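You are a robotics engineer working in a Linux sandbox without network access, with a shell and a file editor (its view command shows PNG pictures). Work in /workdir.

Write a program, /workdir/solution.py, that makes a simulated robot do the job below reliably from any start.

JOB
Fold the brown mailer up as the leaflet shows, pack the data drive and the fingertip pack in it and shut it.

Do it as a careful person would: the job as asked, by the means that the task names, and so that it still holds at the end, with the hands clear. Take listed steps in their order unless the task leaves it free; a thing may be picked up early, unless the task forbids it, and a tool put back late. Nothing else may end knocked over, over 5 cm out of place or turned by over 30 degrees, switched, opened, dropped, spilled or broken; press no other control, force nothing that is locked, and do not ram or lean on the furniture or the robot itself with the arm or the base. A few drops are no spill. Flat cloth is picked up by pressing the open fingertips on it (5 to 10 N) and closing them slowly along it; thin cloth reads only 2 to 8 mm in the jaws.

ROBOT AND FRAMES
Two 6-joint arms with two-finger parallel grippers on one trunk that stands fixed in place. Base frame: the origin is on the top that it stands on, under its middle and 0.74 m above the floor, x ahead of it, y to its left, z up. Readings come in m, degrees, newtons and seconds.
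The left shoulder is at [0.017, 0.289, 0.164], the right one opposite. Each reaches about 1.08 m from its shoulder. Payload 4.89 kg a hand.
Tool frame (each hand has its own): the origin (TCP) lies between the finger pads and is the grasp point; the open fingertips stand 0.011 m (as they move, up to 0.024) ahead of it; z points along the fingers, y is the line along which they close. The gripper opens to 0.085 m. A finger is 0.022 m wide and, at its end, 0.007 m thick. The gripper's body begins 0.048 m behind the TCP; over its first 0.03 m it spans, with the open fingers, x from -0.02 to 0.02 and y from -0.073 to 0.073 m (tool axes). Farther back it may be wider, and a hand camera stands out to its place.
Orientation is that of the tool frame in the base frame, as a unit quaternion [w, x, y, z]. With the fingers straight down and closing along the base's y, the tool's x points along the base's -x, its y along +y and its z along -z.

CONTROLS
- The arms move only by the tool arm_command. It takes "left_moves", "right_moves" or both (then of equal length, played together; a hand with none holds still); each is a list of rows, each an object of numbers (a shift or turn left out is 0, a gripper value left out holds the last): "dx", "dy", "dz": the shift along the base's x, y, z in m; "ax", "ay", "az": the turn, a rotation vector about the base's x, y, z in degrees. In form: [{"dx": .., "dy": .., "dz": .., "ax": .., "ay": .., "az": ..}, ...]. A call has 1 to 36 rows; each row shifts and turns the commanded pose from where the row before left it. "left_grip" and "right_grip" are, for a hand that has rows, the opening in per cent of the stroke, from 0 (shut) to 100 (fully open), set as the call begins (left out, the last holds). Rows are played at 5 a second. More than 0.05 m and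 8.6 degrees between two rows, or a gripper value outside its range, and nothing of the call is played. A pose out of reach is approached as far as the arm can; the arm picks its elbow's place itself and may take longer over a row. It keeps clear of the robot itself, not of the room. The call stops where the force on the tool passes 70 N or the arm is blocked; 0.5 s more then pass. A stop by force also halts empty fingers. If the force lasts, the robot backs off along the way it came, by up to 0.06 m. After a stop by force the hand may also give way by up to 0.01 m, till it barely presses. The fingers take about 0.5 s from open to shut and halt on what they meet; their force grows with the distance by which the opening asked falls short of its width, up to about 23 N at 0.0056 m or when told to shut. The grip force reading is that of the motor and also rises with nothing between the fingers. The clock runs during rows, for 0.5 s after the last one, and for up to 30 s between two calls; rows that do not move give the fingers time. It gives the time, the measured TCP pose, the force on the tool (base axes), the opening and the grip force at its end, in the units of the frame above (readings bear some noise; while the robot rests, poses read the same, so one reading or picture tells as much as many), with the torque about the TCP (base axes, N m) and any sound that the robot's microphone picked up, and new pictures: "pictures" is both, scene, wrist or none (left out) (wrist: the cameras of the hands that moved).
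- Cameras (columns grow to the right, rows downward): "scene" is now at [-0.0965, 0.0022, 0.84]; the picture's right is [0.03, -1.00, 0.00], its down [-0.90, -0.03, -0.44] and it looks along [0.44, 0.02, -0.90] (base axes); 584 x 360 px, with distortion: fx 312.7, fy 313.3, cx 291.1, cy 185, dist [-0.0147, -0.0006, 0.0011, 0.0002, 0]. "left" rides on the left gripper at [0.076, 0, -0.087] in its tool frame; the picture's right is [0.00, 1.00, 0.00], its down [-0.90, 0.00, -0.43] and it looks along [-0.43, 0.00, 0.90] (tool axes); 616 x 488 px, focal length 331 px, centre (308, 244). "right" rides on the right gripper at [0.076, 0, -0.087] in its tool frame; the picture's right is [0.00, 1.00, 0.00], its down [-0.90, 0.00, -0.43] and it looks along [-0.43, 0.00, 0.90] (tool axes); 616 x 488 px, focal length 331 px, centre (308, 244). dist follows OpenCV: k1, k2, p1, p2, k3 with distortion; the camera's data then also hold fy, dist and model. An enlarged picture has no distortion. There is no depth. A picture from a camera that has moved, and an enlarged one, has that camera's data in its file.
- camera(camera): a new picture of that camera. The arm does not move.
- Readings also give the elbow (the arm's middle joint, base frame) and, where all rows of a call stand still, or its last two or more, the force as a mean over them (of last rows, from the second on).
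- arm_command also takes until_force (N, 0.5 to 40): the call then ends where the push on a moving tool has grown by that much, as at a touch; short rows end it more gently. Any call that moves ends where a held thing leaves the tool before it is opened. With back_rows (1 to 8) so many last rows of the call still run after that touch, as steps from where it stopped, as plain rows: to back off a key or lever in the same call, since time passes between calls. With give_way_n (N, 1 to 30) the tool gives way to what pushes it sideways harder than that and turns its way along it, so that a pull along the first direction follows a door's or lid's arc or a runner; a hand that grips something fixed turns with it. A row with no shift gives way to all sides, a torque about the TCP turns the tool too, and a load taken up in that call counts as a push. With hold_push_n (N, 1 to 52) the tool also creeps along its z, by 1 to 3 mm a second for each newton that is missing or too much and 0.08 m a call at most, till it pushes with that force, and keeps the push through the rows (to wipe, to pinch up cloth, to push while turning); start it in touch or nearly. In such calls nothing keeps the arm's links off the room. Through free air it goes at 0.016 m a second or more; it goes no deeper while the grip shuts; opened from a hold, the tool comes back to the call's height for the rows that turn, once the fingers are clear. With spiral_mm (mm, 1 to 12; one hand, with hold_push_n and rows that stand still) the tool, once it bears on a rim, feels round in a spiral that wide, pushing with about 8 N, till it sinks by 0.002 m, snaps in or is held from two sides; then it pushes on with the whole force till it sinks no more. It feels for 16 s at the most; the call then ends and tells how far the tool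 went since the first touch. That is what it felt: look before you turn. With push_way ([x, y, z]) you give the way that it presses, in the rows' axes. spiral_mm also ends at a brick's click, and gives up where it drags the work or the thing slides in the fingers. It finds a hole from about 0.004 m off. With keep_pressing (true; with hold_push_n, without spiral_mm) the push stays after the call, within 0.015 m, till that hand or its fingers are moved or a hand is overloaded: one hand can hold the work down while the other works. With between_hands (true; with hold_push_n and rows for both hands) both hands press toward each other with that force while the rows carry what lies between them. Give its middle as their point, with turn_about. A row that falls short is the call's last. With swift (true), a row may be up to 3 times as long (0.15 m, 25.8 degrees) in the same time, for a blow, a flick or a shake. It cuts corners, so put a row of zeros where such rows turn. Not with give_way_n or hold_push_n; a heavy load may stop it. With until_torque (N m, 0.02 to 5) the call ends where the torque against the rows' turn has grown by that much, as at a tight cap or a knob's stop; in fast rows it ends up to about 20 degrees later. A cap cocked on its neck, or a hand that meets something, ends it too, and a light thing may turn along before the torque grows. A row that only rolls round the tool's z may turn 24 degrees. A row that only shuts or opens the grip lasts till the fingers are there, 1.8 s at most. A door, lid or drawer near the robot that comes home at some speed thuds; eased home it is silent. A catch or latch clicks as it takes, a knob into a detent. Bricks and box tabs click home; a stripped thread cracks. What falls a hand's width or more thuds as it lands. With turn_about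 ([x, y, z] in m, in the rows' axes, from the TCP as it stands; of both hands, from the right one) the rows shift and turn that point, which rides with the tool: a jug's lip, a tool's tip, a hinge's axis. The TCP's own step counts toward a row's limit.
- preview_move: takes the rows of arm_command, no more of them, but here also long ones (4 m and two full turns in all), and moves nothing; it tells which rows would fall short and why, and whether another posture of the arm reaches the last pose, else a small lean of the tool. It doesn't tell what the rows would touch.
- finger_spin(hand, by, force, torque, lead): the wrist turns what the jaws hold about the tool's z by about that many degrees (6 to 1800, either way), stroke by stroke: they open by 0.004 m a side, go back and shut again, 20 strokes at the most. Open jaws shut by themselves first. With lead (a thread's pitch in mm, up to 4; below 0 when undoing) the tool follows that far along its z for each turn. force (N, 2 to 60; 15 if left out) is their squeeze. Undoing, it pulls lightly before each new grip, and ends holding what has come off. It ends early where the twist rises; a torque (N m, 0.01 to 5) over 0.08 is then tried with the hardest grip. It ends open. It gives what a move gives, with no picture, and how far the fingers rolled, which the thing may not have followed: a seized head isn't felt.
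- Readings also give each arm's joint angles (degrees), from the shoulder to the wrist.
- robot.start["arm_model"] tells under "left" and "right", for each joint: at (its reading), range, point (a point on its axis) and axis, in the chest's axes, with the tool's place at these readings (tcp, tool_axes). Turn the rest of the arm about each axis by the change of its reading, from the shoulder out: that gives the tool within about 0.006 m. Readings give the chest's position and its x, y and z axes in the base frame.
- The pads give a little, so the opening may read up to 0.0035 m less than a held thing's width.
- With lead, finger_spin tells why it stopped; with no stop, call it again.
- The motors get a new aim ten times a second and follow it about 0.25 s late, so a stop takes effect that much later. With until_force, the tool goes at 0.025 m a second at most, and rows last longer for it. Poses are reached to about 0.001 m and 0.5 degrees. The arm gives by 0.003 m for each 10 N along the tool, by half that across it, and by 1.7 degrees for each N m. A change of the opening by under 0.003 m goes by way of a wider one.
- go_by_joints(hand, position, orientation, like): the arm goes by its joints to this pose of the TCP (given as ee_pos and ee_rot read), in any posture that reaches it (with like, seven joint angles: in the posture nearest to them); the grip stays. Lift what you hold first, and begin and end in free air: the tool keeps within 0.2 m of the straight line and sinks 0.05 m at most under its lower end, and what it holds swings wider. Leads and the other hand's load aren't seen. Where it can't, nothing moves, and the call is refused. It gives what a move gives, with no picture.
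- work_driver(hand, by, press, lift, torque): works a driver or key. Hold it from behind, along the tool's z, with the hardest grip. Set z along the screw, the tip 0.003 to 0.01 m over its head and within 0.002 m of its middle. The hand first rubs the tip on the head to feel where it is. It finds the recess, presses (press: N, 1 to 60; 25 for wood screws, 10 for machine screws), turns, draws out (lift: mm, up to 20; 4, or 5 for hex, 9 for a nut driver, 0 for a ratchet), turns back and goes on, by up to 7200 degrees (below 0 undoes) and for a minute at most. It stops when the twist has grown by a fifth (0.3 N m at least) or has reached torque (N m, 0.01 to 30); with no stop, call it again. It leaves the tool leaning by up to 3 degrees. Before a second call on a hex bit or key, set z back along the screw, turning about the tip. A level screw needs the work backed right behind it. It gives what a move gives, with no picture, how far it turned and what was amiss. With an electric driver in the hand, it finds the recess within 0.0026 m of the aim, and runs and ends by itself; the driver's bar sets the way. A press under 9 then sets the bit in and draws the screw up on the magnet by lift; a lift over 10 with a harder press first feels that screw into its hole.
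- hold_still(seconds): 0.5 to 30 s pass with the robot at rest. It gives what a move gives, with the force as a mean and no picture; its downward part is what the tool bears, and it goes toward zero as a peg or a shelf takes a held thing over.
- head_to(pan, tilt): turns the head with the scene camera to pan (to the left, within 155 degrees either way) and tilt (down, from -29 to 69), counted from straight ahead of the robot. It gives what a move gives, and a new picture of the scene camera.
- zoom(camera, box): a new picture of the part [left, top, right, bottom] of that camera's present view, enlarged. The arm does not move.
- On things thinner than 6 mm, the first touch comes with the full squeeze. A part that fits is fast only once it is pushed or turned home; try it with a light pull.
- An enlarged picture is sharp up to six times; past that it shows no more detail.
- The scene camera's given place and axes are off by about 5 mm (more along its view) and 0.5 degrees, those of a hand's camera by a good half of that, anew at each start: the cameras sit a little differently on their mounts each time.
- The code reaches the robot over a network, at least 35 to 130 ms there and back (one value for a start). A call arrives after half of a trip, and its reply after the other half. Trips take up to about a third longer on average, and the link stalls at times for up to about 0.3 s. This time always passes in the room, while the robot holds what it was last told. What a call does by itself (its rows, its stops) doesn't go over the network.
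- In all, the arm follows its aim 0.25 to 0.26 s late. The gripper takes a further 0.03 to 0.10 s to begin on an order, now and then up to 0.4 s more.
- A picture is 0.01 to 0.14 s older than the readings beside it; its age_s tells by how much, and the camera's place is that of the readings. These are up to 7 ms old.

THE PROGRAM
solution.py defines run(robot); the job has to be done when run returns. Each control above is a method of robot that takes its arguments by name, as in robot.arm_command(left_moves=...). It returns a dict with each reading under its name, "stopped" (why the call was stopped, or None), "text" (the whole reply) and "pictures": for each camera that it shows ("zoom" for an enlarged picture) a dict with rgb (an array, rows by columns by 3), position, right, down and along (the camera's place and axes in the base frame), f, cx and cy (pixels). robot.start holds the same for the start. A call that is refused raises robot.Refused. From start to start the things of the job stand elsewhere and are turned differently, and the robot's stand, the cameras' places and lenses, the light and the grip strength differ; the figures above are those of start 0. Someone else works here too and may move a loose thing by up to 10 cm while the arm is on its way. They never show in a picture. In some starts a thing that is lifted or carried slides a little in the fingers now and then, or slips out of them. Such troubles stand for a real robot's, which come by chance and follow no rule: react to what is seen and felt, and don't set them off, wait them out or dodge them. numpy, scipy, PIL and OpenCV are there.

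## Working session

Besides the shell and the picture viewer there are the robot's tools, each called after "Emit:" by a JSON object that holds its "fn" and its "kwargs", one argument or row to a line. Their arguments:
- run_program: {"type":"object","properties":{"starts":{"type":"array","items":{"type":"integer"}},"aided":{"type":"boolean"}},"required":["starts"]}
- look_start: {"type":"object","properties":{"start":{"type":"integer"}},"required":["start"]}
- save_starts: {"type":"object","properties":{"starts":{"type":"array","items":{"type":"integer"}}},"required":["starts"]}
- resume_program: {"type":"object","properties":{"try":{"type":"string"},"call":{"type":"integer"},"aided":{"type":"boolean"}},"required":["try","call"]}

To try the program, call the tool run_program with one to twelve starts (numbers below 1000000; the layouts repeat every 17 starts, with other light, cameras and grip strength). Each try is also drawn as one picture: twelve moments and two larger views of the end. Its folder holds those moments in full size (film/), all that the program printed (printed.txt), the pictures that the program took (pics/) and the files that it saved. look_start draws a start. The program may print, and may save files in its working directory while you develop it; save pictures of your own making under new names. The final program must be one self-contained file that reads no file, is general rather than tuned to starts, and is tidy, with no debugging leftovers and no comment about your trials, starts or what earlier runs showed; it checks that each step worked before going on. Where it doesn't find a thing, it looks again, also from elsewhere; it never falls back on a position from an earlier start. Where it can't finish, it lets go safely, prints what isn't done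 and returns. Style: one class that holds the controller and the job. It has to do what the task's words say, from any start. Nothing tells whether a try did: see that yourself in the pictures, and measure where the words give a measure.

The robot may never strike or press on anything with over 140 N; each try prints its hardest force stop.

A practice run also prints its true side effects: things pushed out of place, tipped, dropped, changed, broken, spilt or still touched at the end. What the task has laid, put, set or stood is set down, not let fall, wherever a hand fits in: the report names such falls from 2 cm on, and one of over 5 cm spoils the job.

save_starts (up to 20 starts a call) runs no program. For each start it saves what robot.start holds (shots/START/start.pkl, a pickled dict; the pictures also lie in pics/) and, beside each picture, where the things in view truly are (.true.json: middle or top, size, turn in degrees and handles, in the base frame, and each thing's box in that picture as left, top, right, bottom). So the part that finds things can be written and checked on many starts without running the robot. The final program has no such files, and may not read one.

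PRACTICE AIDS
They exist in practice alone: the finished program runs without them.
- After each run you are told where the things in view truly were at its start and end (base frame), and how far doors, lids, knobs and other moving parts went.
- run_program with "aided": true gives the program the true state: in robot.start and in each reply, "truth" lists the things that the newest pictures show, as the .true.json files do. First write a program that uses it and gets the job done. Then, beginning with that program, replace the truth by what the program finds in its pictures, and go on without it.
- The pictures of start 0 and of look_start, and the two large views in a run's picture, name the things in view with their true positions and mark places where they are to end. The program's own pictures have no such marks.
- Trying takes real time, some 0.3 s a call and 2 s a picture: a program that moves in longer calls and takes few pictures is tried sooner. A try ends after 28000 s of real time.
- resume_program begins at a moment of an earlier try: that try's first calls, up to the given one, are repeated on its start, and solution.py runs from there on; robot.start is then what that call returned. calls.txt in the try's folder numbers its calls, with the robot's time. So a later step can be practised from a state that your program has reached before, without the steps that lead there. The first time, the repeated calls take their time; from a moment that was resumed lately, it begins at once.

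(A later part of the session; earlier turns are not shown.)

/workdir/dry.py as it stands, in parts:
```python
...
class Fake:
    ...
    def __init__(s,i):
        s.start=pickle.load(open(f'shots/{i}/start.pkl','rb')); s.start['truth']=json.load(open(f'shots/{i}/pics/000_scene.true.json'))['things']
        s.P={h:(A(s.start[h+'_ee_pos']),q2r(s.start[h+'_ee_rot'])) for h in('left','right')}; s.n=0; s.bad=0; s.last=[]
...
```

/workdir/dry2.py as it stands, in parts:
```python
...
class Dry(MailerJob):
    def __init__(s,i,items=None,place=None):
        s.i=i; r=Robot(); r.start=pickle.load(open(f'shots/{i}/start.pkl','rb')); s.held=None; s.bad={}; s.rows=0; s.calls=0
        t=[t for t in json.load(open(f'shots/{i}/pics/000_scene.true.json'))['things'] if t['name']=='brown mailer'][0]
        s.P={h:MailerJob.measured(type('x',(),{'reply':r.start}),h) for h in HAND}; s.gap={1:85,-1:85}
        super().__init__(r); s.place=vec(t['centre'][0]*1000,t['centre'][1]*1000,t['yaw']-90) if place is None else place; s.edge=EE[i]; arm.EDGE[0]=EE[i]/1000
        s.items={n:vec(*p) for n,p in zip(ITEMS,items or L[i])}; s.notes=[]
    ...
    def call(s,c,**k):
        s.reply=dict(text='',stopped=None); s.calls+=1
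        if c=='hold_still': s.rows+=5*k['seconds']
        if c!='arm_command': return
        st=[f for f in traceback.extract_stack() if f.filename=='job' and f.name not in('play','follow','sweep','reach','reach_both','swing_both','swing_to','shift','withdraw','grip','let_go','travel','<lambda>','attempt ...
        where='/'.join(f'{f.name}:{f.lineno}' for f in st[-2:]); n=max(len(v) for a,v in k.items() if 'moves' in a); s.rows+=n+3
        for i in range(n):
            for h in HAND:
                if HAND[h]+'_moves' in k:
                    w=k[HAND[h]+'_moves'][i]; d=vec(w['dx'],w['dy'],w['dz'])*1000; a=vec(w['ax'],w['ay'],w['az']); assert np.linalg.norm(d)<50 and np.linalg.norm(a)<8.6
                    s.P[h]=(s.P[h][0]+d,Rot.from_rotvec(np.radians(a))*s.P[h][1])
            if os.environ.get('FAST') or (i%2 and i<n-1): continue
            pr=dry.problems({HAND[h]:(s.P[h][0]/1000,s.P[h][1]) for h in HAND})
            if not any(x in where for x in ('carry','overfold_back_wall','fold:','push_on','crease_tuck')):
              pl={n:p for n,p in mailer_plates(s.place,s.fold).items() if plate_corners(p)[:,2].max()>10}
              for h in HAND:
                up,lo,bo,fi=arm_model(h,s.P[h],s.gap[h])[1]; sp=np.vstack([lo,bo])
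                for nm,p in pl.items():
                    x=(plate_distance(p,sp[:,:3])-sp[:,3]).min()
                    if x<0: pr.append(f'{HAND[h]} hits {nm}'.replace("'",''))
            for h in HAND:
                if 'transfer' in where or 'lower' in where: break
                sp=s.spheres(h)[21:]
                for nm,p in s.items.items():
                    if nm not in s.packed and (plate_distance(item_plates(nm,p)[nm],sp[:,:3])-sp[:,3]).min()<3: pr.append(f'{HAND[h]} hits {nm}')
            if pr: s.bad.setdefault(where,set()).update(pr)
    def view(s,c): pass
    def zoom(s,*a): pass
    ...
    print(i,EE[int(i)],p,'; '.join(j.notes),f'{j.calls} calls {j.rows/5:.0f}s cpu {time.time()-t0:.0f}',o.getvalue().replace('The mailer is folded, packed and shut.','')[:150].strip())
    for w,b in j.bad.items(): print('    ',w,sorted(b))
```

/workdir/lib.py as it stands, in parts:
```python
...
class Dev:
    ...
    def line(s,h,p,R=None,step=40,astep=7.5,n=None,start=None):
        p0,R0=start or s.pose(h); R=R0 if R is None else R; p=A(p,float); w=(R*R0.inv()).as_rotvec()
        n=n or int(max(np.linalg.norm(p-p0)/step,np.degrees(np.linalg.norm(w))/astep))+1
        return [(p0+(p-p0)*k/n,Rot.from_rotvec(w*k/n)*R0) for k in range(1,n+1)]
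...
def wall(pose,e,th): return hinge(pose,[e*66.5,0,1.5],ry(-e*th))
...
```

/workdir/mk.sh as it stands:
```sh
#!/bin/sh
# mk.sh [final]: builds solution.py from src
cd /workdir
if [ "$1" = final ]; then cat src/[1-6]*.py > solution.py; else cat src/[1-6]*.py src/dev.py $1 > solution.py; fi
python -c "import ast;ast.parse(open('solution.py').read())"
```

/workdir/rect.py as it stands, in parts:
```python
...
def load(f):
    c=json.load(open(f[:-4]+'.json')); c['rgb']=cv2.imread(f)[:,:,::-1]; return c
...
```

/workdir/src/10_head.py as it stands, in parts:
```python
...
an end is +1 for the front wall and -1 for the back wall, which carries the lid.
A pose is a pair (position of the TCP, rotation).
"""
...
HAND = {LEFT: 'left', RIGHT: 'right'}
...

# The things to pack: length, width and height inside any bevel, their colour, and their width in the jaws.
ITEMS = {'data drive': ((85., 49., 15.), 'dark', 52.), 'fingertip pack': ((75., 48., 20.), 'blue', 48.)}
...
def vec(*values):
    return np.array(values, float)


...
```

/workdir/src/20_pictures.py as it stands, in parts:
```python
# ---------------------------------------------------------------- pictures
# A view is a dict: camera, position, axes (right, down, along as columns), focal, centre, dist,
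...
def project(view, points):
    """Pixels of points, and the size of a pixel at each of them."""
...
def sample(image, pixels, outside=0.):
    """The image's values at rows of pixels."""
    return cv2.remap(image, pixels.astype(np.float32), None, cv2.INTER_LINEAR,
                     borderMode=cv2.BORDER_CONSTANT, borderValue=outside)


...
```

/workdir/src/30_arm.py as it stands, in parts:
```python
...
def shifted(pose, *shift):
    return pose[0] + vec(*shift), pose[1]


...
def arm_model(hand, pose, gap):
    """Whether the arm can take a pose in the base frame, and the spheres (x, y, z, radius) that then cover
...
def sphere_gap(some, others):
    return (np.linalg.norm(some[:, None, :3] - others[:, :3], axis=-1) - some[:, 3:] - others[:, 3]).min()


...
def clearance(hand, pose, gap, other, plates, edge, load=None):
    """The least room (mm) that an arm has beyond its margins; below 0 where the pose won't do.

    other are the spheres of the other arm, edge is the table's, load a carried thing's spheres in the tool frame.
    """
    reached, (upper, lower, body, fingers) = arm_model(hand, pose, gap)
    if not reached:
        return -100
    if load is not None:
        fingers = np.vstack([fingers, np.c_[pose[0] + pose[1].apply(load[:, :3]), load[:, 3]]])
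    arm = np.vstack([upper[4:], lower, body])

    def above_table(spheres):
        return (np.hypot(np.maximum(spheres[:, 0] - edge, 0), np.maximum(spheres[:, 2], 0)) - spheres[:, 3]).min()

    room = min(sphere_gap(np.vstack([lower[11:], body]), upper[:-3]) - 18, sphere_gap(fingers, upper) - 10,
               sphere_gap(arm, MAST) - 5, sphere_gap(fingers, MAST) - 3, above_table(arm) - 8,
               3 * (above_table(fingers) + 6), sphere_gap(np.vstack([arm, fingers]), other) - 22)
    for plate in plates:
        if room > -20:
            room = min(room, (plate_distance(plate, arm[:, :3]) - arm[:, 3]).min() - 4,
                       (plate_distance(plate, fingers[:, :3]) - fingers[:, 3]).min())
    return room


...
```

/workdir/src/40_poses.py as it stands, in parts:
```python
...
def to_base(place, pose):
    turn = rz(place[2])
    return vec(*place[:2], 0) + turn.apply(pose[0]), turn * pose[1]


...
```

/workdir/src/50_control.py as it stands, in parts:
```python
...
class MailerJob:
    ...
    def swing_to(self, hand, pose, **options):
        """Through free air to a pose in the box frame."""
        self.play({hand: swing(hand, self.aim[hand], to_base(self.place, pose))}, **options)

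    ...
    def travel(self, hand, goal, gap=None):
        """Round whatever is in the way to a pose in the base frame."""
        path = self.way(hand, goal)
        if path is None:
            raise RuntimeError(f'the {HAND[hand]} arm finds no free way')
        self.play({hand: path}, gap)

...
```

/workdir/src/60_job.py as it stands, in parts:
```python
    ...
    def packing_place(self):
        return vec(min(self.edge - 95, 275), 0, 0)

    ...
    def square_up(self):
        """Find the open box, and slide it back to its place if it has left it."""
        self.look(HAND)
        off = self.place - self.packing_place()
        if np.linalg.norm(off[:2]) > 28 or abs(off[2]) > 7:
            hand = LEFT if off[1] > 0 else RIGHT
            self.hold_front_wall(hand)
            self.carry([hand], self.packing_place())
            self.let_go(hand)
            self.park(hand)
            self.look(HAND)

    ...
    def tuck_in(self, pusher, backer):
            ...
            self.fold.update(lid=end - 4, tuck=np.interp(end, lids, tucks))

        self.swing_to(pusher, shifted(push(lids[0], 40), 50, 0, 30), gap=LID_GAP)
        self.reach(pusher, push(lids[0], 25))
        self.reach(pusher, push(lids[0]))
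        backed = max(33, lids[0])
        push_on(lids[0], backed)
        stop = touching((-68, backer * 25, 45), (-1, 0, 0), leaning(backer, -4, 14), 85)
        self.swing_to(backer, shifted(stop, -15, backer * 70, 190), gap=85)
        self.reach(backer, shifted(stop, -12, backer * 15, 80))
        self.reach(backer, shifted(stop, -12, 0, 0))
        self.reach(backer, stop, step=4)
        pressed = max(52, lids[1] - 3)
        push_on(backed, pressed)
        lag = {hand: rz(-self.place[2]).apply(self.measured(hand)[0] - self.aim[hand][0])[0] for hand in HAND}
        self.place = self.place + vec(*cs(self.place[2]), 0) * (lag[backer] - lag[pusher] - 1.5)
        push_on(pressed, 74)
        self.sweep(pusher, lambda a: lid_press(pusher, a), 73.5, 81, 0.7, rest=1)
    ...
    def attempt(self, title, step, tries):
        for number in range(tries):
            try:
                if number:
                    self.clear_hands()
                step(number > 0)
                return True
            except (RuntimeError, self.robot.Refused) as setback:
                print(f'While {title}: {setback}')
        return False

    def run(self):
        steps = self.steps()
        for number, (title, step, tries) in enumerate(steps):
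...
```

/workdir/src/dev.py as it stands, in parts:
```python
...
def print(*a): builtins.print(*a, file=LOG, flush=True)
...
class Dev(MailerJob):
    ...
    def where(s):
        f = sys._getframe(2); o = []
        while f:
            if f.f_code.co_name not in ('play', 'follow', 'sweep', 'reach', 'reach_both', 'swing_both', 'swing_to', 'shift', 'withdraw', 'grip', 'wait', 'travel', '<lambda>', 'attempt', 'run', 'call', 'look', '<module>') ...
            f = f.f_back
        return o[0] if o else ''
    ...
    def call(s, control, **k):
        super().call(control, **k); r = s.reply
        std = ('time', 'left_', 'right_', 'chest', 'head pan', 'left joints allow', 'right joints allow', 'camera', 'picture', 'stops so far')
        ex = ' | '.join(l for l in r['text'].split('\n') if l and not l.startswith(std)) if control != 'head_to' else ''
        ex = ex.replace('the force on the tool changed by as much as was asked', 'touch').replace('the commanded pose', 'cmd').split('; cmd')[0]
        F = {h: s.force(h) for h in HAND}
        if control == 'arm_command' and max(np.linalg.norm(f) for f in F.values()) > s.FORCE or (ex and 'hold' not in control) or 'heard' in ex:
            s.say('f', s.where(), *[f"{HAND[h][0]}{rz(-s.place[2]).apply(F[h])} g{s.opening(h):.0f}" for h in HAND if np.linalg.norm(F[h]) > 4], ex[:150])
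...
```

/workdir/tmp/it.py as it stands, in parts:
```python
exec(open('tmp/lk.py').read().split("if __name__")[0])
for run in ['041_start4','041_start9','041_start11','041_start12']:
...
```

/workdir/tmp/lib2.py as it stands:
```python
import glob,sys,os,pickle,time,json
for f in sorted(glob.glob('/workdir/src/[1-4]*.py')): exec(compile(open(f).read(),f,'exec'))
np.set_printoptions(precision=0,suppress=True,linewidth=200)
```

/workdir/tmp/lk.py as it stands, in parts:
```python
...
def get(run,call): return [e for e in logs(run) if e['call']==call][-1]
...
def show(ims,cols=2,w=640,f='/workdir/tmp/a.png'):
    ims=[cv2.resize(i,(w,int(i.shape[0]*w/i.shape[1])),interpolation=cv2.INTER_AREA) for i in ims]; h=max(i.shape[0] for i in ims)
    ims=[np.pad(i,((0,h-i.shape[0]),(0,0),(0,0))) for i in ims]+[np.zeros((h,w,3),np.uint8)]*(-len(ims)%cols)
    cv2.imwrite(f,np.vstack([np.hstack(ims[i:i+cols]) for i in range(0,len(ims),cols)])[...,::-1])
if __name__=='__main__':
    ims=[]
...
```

```bash
cd /workdir && cat > tmp/el.py <<'EOF'
exec(open('tmp/lib2.py').read())
for run in sys.argv[1:]:
    S,_=pickle.load(open(f'runs/{run}/states.pkl','rb')); o=[]
    for n,b in S.items():
        st=pickle.loads(b)
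        for h in HAND:
            up,lo,bo,fi=arm_model(h,st['aim'][h],st['gap'][h])[1]; sp=np.vstack([up[4:],lo]); i=(sp[:,0]-sp[:,3]).argmin()
            o.append((round(sp[i,0]-sp[i,3]),n,h,sp[i,:3].round()))
    o.sort(key=lambda x:x[0]); print(run,*[f'{a}@{n}h{h}{p}' for a,n,h,p in o[:9]])
EOF
python tmp/el.py 042_start34 042_start35 042_start36 042_start37 041_start11 041_start12 041_start4 041_start9
```

```text
042_start34 -273@280h1[-218.  481.  512.] -259@226h1[-204.  417.  528.] -254@247h-1[-199. -413.  532.] -252@227h1[-197.  445.  532.] -247@248h-1[-192. -439.  536.] -243@292h1[-188.  474.  535.] -237@228h1[-182.  432.  543.] -231@249h-1[-176. -426.  547.] -218@209h1[-163.  350.  548.]
042_start35 -270@321h1[-215.  487.  513.] -259@288h-1[-204. -414.  528.] -256@267h1[-201.  420.  530.] -252@289h-1[-197. -442.  532.] -247@268h1[-192.  446.  535.] -240@333h1[-185.  481.  536.] -237@290h-1[-182. -430.  543.] -232@269h1[-177.  433.  546.] -223@53h1[-168.  345.  544.]
042_start36 -306@321h1[-251.  375.  486.] -305@338h1[-250.  349.  482.] -305@339h1[-250.  349.  482.] -305@340h1[-250.  349.  482.] -303@305h1[-248.  378.  489.] -303@353h1[-248.  350.  484.] -303@354h1[-248.  350.  484.] -303@355h1[-248.  350.  484.] -297@337h1[-242.  371.  494.]
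042_start37 -271@224h1[-216.  449.  518.] -270@245h-1[-215. -443.  519.] -270@278h1[-215.  520.  506.] -258@246h-1[-203. -472.  525.] -257@208h1[-202.  428.  530.] -256@225h1[-201.  477.  525.] -251@202h1[-196.  425.  534.] -245@247h-1[-190. -459.  536.] -244@226h1[-189.  464.  536.]
041_start11 -270@311h1[-215.  447.  519.] -270@332h-1[-215. -439.  520.] -268@365h1[-213.  521.  507.] -258@333h-1[-203. -468.  526.] -256@312h1[-201.  475.  526.] -245@334h-1[-190. -456.  536.] -243@313h1[-188.  462.  537.] -238@375h1[-183.  509.  532.] -234@54h-1[-179. -462.  543.]
041_start12 -274@360h1[-219.  496.  508.] -272@391h1[-217.  478.  513.] -260@306h1[-205.  420.  528.] -258@327h-1[-203. -418.  529.] -252@307h1[-197.  447.  532.] -250@328h-1[-195. -445.  534.] -243@370h1[-188.  489.  532.] -242@402h1[-187.  472.  536.] -237@308h1[-182.  434.  543.]
041_start4 -270@419h1[-215.  486.  514.] -268@450h1[-213.  465.  518.] -258@386h-1[-203. -413.  529.] -256@365h1[-201.  419.  530.] -251@387h-1[-196. -441.  533.] -248@366h1[-193.  445.  535.] -240@429h1[-185.  478.  537.] -239@461h1[-184.  461.  540.] -236@388h-1[-181. -428.  544.]
041_start9 -271@319h1[-216.  489.  512.] -270@350h1[-215.  467.  517.] -261@265h1[-206.  418.  527.] -254@286h-1[-199. -416.  532.] -253@266h1[-198.  446.  531.] -247@287h-1[-192. -442.  536.] -241@329h1[-186.  483.  535.] -240@361h1[-185.  464.  538.] -238@267h1[-183.  433.  542.]
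```

```bash
cd /workdir && cat > tmp/wl.py <<'EOF'
exec(open('tmp/lk.py').read().split("if __name__")[0])
EE=[438,438,438,338,438,388,388,388,388,438,388,338,438,388,388,438,388]
ims=[]
for i in range(17):
    p=pickle.load(open(f'shots/{i}/start.pkl','rb'))['pictures']['scene']
    v=dict(position=np.array(p['position'])*1000,axes=np.c_[p['right'],p['down'],p['along']],focal=vec(p['f'],p.get('fy',p['f'])),centre=vec(p['cx'],p['cy'])-0.5,dist=p['dist'] if p.get('dist') is not None else np.zeros(5))
    xs,ys=np.arange(500,-500,-4.),np.arange(900,-900,-4.)
    g=np.array([[(x,y,0) for y in ys] for x in xs]); im=sample(p['rgb'],project(v,g)[0]).copy()
    for x in (-200,-300,-400): cv2.line(im,(0,int((500-x)/4)),(20,int((500-x)/4)),(255,0,0),1); cv2.line(im,(430,int((500-x)/4)),(450,int((500-x)/4)),(255,0,0),1)
    cv2.putText(im,f'{i} E{EE[i]}',(5,15),0,0.5,(255,255,0),1); ims.append(im)
show(ims,4,400)
EOF
python tmp/wl.py
```

```text
(no output)
```

View /workdir/tmp/a.png

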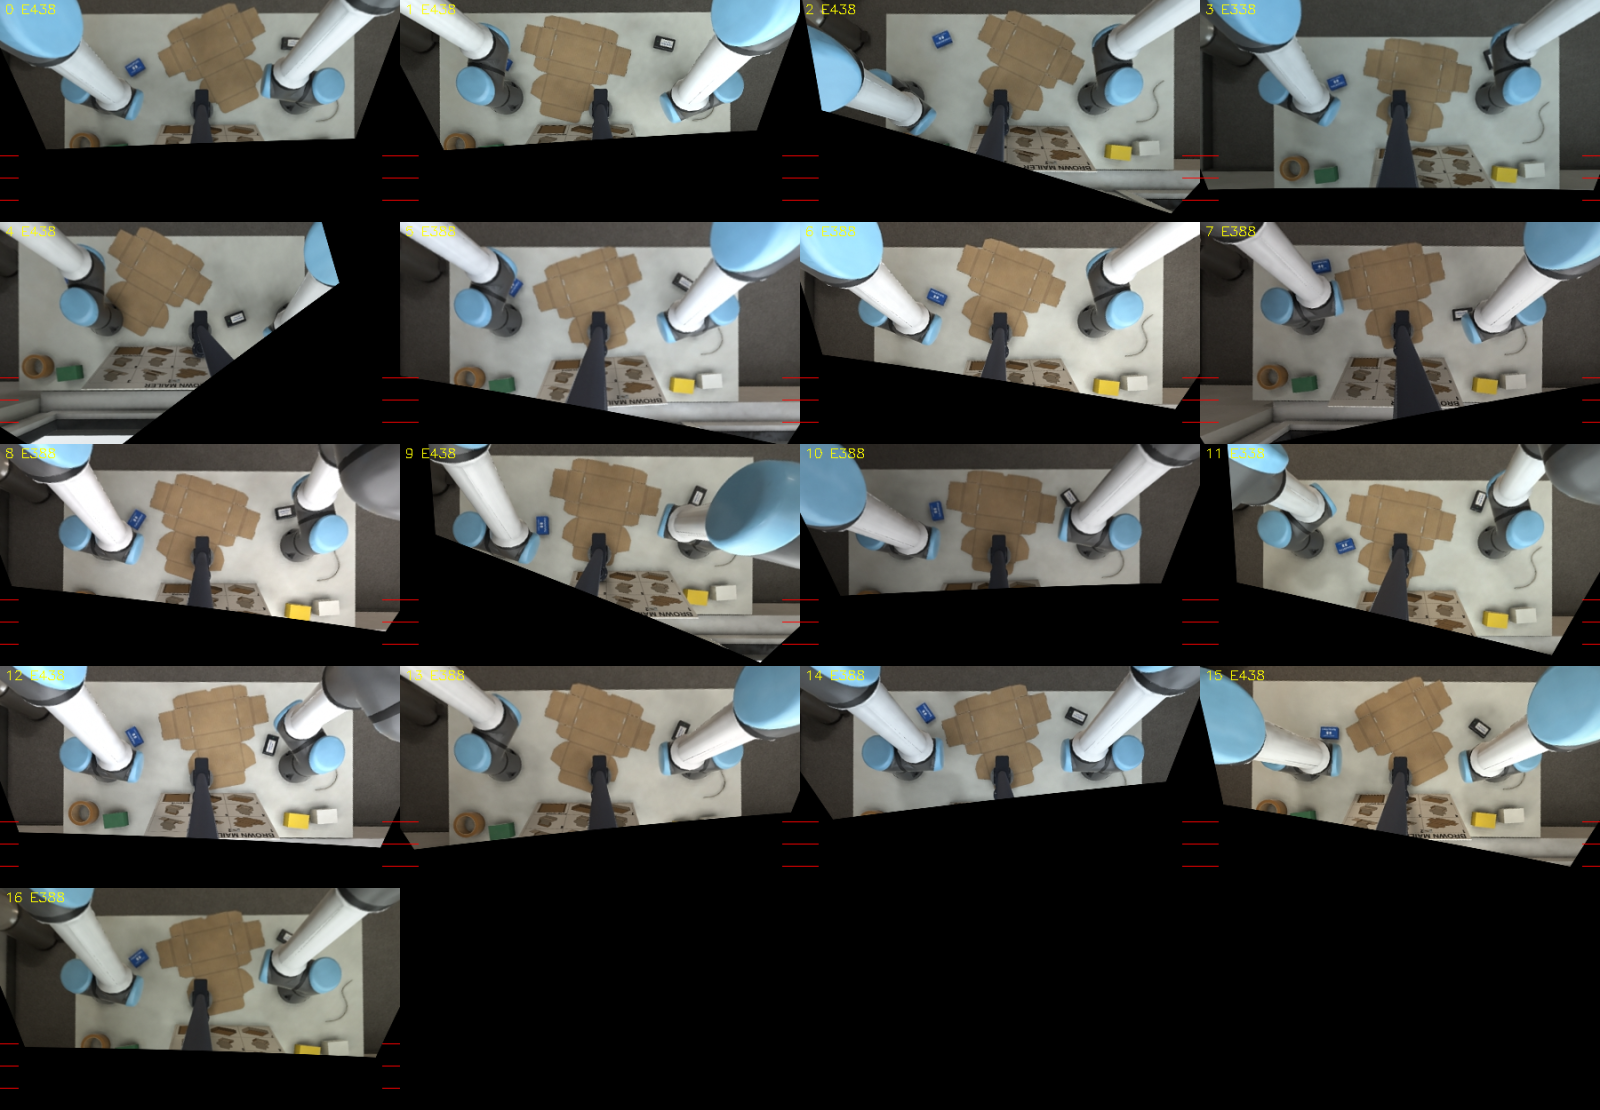

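```bash
cd /workdir && grep -E " L " runs/042_start36/log.txt | sed -E 's/ +/ /g' | cut -c1-110 | tail -22; python - <<'EOF'
def sub(f,a,b):
    s=open(f).read(); assert s.count(a)==1,(f,a,s.count(a)); open(f,'w').write(s.replace(a,b))
sub('dry2.py',"            if os.environ.get('FAST') or","""            for h in HAND:
                sp=np.vstack(arm_model(h,s.P[h],0)[1][:2]); m=(sp[:,0]-sp[:,3]).min()-(s.edge-740); w0=where.split(':')[0]; s.wall[w0]=min(s.wall.get(w0,999),round(m))
            if os.environ.get('FAST') or""")
sub('dry2.py',"s.held=None; s.bad={};","s.held=None; s.bad={}; s.wall={};")
sub('dry2.py',"    for w,b in j.bad.items()","    print('   wall',sorted([(m,w) for w,m in j.wall.items() if m<90]))\n    for w,b in j.bad.items()")
sub('dry2.py',"    def view(s,c): pass","""    def packing_place(s):
        p=super().packing_place()
        if os.environ.get('PX'): p[0]=s.edge-float(os.environ['PX'])
        return p
    def view(s,c): pass""")
EOF
nproc; for l in "0 1" "2 4" "9 12" "15 3"; do (PX=95 python dry2.py $l > "tmp/d_$l.txt" 2>&1 &) ; done; sleep 75; cat tmp/d_*.txt | cut -c1-260
```

```text
#117 273s L side_locked:1392 [353. -1. 50.] moved [ 0. 0. -0.] err [-1. 0. -0.] q0.93 T-90
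#126 293s L close_side:1399 [354. -32. -0.] moved [ 0. -2. -0.] err [-1. 0. -0.] q0.88 I-89
#129 298s L hold_front_wall:1315 [354. -31. -0.] moved [-0. 1. 0.] err [-1. 1. -0.] q0.89 
#134 307s L close_side:1403 [352. -2. -50.] moved [-2. -2. 0.] err [-1. 0. 0.] q0.87 
#151 354s L close_side:1408 [352. -2. -50.] moved [ 0. -0. -0.] err [-1. 0. 0.] q0.92 fe+88 be+90
#171 393s L side_locked:1392 [351. -1. -49.] moved [-2. 0. 1.] err [-1. -0. -0.] q0.96 T+80/88 I+99/92 O+90
#177 401s L side_locked:1392 [351. -1. -49.] moved [ 0. 0. -0.] err [-1. -0. -0.] q0.97 T+93
#186 422s L square_up:1325 [273. 2. -0.] moved [-2. 2. -0.] err [-1. 0. -0.] q0.91 I+86
#207 472s L square_up:1325 [273. 2. -0.] moved [-0. -0. 0.] err [-1. -0. -0.] q0.90 
#219 497s L square_up:1325 [273. 2. -0.] moved [ 0. 0. -0.] err [-1. -0. -0.] q0.90 
#245 560s L square_up:1325 [273. 4. -0.] moved [0. 2. 0.] err [-1. -0. -0.] q0.90 
#247 565s L hold_tuck:1434 [273. 4. 0.] moved [-0. 1. 0.] err [-1. 0. 0.] q0.90 
#263 597s L fold_wing:1456 [278. 4. 0.] moved [ 5. -1. 0.] err [-1. -0. 0.] q0.93 W+95
#266 597s L square_up:1325 [278. 4. 0.] moved [ 0. -0. 0.] err [-1. -0. 0.] q0.92 
#268 604s L hold_tuck:1434 [278. 5. 0.] moved [-0. 1. 0.] err [-1. 1. 0.] q0.91 
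#284 636s L fold_wing:1456 [280. 4. -0.] moved [ 2. -1. -0.] err [-1. -0. -0.] q0.95 W-92
#287 636s L square_up:1325 [280. 4. -0.] moved [ 0. 0. -0.] err [-1. -0. -0.] q0.94 
#289 643s L hold_tuck:1434 [280. 5. 0.] moved [-0. 1. 0.] err [-1. 1. 0.] q0.93 
#298 662s L shut_lid:1477 [281. 5. 0.] moved [1. 0. 0.] err [-1. -0. 0.] q0.94 tuck59 BW91
#314 688s L shut_lid:1473 [281. 5. 0.] moved [ 0. -0. 0.] err [-1. -0. 0.] q0.85 tuck61/74 lid10
#330 717s L shut_lid:1473 [270. 5. 1.] moved [-11. 0. 1.] err [-1. 0. 0.] q0.81 tuck61/73
#345 745s L shut_lid:1473 [266. 5. 1.] moved [-4. 0. -0.] err [-1. 0. -0.] q0.86 tuck61/74
2
```

```bash
cd /workdir && sleep 45; cat tmp/d_*.txt | cut -c1-260; ps aux | grep dry2 | wc -l
```

```text
0 438 [309. -43.  25.] side -1 y 30 way []; d:R(30, 180, 0)t0->[339. -35.   0.]; f:L(25, 180, 0)t0->[339.  35.   0.] 227 calls 579s cpu 52 
   wall [(33, 'shut_lid'), (52, 'tuck_in'), (83, 'fold_wing'), (84, 'pack')]
     fold_wing:698 ['left hits tuck', 'right hits tuck']
1 438 [269. 108. -14.] side 1 y -30 way []; f:L(45, 0, 0)t180->[300. 405.   0.]; d:R(25, 180, 0)t0->[339. -35.   0.]; f:L(25, 180, 0)t0->[339.  35.   0.] 241 calls 608s cpu 53 
   wall [(33, 'shut_lid'), (52, 'tuck_in'), (78, 'fold_end_walls'), (83, 'fold_wing')]
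     fold_wing:698 ['left hits tuck', 'right hits tuck']
15 438 [281.   9.  28.] side -1 y 30 way []; d:R(25, 180, 0)t0->[339. -35.   0.]; f:L(35, 180, -8)t0->[339.  35.   0.] 227 calls 579s cpu 53 
   wall [(33, 'shut_lid'), (52, 'tuck_in'), (66, 'pack'), (83, 'fold_wing')]
     fold_wing:698 ['left hits tuck', 'right hits tuck']
3 338 [184. -84. -10.] side 1 y -90 way []; d:R(25, 180, 0)t0->[239. -35.   0.]; f:L(25, 0, 0)t180->[239.  35.   0.] 226 calls 574s cpu 51 
   wall [(78, 'shut_lid')]
     fold_wing:698 ['left hits tuck', 'right hits tuck']
2 438 [ 278. -135.  -26.] side -1 y 30 way []; d:R(25, 180, 0)t0->[339. -35.   0.]; f:L(25, 180, 0)t180->[339.  35.   0.] 232 calls 593s cpu 53 
   wall [(33, 'shut_lid'), (52, 'tuck_in'), (73, 'fold_end_walls'), (83, 'fold_wing')]
     fold_wing:698 ['left hits tuck', 'right hits tuck']
4 438 [297. 178. -30.] side 1 y -30 way []; d:R(10, 0, 0)t0->[ 300. -405.    0.]; d:R(25, 180, 0)t0->[339. -35.   0.]; f:L(25, 180, 0)t180->[339.  35.   0.] 241 calls 614s cpu 54 
   wall [(-9, 'relocate'), (33, 'shut_lid'), (52, 'tuck_in'), (83, 'fold_wing')]
     fold_wing:698 ['left hits tuck', 'right hits tuck']
9 438 [278. -25. -11.] side -1 y 30 way []; f:L(35, 0, 0)t168->[300. 405.   0.]; d:R(25, 180, 0)t0->[339. -35.   0.]; f:L(25, 180, 0)t0->[339.  35.   0.] 242 calls 608s cpu 56 
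   wall [(33, 'shut_lid'), (52, 'tuck_in'), (77, 'fold_end_walls'), (83, 'fold_wing')]
     fold_wing:698 ['left hits tuck', 'right hits tuck']
12 438 [277. -54.  10.] side 1 y -30 way []; d:L(55, 0, 0)t0aside[ 600. -200.  400.]->[ 300. -405.   25.]; f:R(45, 180, 0)t0aside[600. 200. 400.]->[300. 405. -25.]; d:R(25, 180, 0)t0->[339. -35.   0.]; f:L(25, 180, 0)t0->[339.  35.   0.] 253 calls 639s cpu 53 
   wall [(33, 'shut_lid'), (52, 'tuck_in'), (83, 'fold_wing')]
     fold_wing:698 ['left hits tuck', 'right hits tuck']
1
```

```bash
cd /workdir && cat > tmp/sub.py <<'EOF'
def sub(f,a,b):
    f='/workdir/'+(f if '.' in f else __import__('glob').glob(f'/workdir/src/{f}*')[0][9:])
    s=open(f).read(); assert s.count(a)==1,(f,a,s.count(a)); open(f,'w').write(s.replace(a,b))
EOF
python - <<'EOF'
exec(open('tmp/sub.py').read())
sub('10',"# The things to pack:","# How far the room's wall, which the elbows could reach, lies behind the table's front edge.\nROOM_DEPTH = 740\n\n# The things to pack:")
sub('30',"""               3 * (above_table(fingers) + 6), sphere_gap(np.vstack([arm, fingers]), other) - 22)
""","""               3 * (above_table(fingers) + 6), sphere_gap(np.vstack([arm, fingers]), other) - 22,
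               (arm[:, 0] - arm[:, 3]).min() - (edge - ROOM_DEPTH) - 25)
""")
sub('60',"vec(min(self.edge - 95, 275), 0, 0)","vec(self.edge - 95, 0, 0)")
sub('60',"""        self.swing_to(backer, shifted(stop, -15, backer * 70, 190), gap=85)
""","""        self.travel(backer, to_base(self.place, shifted(stop, -15, backer * 70, 190)), gap=85)
""")
sub('60',"""        for number in range(tries):
            try:""","""        blocks = 0
        for number in range(tries):
            try:""")
sub('60',"""                print(f'While {title}: {setback}')
""","""                print(f'While {title}: {setback}')
                blocks += 'blocked' in str(setback)
                if blocks > 1:
                    break
""")
sub('dev.py',"'stops so far')","'stops so far', 'hardest press')")
EOF
rm tmp/d_*; (FAST=1 python dry2.py 0 1 2 3 4 5 6 7 8 > tmp/d_a.txt 2>&1 &) ; FAST=1 python dry2.py 9 10 11 12 13 14 15 16 > tmp/d_b.txt 2>&1; sleep 15;  cat tmp/d_*.txt | cut -c1-260
```

```text
9 438 [278. -25. -11.] side -1 y 30 way []; f:L(35, 0, 0)t168->[300. 405.   0.]; d:R(25, 180, 0)t0->[339. -35.   0.]; f:L(25, 180, 0)t0->[339.  35.   0.] 242 calls 608s cpu 9 
   wall [(33, 'shut_lid'), (52, 'tuck_in'), (77, 'fold_end_walls'), (83, 'fold_wing')]
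10 388 [240. -12.  -8.] side 1 y -90 way ['f']; f:L(25, 0, 0)t180->[300. 405.   0.]; d:R(25, 180, 0)t180->[289. -35.   0.]; f:L(25, 180, 0)t0->[289.  35.   0.] 241 calls 609s cpu 9 
   wall [(53, 'shut_lid'), (73, 'tuck_in')]
11 338 [170.  -1. -11.] side 1 y -90 way ['f']; f:L(25, 180, 0)t180->[276. 405.   0.]; d:R(25, 0, 0)t180->[239. -35.   0.]; f:L(25, 180, 0)t0->[239.  35.   0.] 241 calls 609s cpu 9 
   wall [(78, 'shut_lid')]
12 438 [277. -54.  10.] side 1 y -30 way []; d:L(55, 0, 0)t0aside[ 600. -200.  400.]->[ 300. -405.   25.]; f:R(45, 180, 0)t0aside[600. 200. 400.]->[300. 405. -25.]; d:R(25, 180, 0)t0->[339. -35.   0.]; f:L(25, 180, 0)t0->[339.  35.   0.] 253 calls 639s cpu 10 
   wall [(33, 'shut_lid'), (52, 'tuck_in'), (83, 'fold_wing')]
13 388 [251.  -4. -20.] side 1 y -90 way []; d:R(45, 0, 0)t0->[ 300. -405.    0.]; d:R(25, 180, 0)t0->[289. -35.   0.]; f:L(25, 180, 0)t0->[289.  35.   0.] 240 calls 608s cpu 9 
   wall [(53, 'shut_lid'), (73, 'tuck_in')]
14 388 [258.  24.  16.] side -1 y 90 way []; d:R(25, 180, 0)t0->[289. -35.   0.]; f:L(25, 180, 0)t180->[289.  35.   0.] 226 calls 569s cpu 7 
   wall [(53, 'shut_lid'), (73, 'tuck_in')]
15 438 [281.   9.  28.] side -1 y 30 way []; d:R(25, 180, 0)t0->[339. -35.   0.]; f:L(35, 180, -8)t0->[339.  35.   0.] 227 calls 579s cpu 8 
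   wall [(33, 'shut_lid'), (52, 'tuck_in'), (66, 'pack'), (83, 'fold_wing')]
16 388 [255. -44.  12.] side -1 y 30 way []; d:R(25, 180, 0)t0->[289. -35.   0.]; f:L(25, 180, 0)t0->[289.  35.   0.] 228 calls 584s cpu 9 
   wall [(53, 'shut_lid'), (73, 'tuck_in')]Traceback (most recent call last):
  File "<stdin>", line 21, in <module>
  File "<string>", line 3, in sub
FileNotFoundError: [Errno 2] No such file or directory: '/workdir/dev.py'
```

```bash
cd /workdir && python - <<'EOF'
exec(open('tmp/sub.py').read())
sub('src/dev.py',"'stops so far')","'stops so far', 'hardest press')")
EOF
cat tmp/d_a.txt | cut -c1-260; (PX=123 python dry2.py 0 3 > tmp/d_a.txt 2>&1 &) ;  PX=70 python dry2.py 0 5 > tmp/d_b.txt 2>&1; sleep 8; cat tmp/d_*.txt | cut -c1-260
```

```text
0 438 [309. -43.  25.] side -1 y 30 way []; d:R(30, 180, 0)t0->[311. -35.   0.]; f:L(25, 180, 0)t0->[311.  35.   0.] 227 calls 582s cpu 37 
   wall [(29, 'shut_lid'), (36, 'tuck_in'), (65, 'fold_wing'), (84, 'pack')]
     fold_wing:698 ['left hits tuck', 'right hits tuck']
3 338 [184. -84. -10.] side 1 y -90 way []; d:R(25, 180, 0)t0->[211. -35.   0.]; f:L(25, 0, 0)t180->[211.  35.   0.] 226 calls 576s cpu 29 
   wall [(66, 'shut_lid'), (86, 'tuck_in')]
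     fold_wing:698 ['left hits tuck', 'right hits tuck']
     shut_lid:731/tuck_in:768 ['left mast knuck']
     shut_lid:731/tuck_in:769 ['left mast knuck']
     shut_lid:731/tuck_in:777 ['left mast knuck']
     shut_lid:731/tuck_in:778 ['left mast knuck']
 [184. -84. -10.] side 1 y -90 way []; d:R(25, 180, 0)t0->[239. -35.   0.]; f:L(25, 0, 0)t180->[239.  35.   0.] 226 calls 574s cpu 8 
   wall [(78, 'shut_lid')]
4 438 [297. 178. -30.] side 1 y -30 way []; d:R(10, 0, 0)t0->[ 300. -405.    0.]; d:R(25, 180, 0)t0->[339. -35.   0.]; f:L(25, 180, 0)t180->[339.  35.   0.] 241 calls 614s cpu 9 
   wall [(31, 'relocate'), (33, 'shut_lid'), (52, 'tuck_in'), (83, 'fold_wing')]
5 388 [227.  51.  18.] side -1 y 90 way []; d:R(30, 180, 0)t0->[289. -35.   0.]; f:L(30, 180, 0)t180->[289.  35.   0.] 228 calls 587s cpu 8 
   wall [(53, 'shut_lid'), (73, 'tuck_in')]
6 388 [261. -47. -20.] side 1 y -90 way []; d:R(25, 180, 0)t180->[289. -35.   0.]; f:L(40, 180, -16)t0->[289.  35.   0.] 227 calls 589s cpu 10 
   wall [(53, 'shut_lid'), (67, 'pack'), (73, 'tuck_in')]
7 388 [250.  56.  12.] side -1 y 90 way []; d:R(25, 180, 0)t180->[ 300. -405.    0.]; d:R(25, 180, 0)t0->[289. -35.   0.]; f:L(25, 180, 0)t0->[289.  35.   0.] 242 calls 619s cpu 67 
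   wall [(53, 'shut_lid'), (73, 'tuck_in'), (77, 'relocate')]
8 388 [213. -11. -18.] side -1 y 30 way []; d:R(45, 180, 0)t168->[ 300. -405.    0.]; d:R(25, 180, 0)t0->[289. -35.   0.]; f:L(25, 180, 0)t180->[289.  35.   0.] 244 calls 626s cpu 15 
   wall [(53, 'shut_lid'), (73, 'tuck_in'), (82, 'fold_end_walls')]
0 438 [309. -43.  25.] side -1 y 30 way []; d:R(30, 180, 0)t0->[364. -35.   0.]; f:L(25, 180, 0)t0->[364.  35.   0.] 227 calls 579s cpu 36 
   wall [(49, 'shut_lid'), (68, 'tuck_in'), (84, 'pack')]
     fold_wing:698 ['left hits tuck', 'right hits tuck']
5 388 [227.  51.  18.] side -1 y 90 way []; d:R(30, 180, 0)t0->[314. -35.   0.]; f:L(30, 180, 0)t180->[314.  35.   0.] 228 calls 587s cpu 29 
   wall [(67, 'shut_lid'), (87, 'tuck_in')]
     fold_wing:698 ['left hits tuck', 'right hits tuck']
```

```bash
cd /workdir && python - <<'EOF'
exec(open('tmp/sub.py').read())
sub('60',"if np.linalg.norm(off[:2]) > 28 or abs(off[2]) > 7:","if not -10 < off[0] < 28 or abs(off[1]) > 25 or abs(off[2]) > 7:")
EOF
./mk.sh
```

```text
(no output)
```

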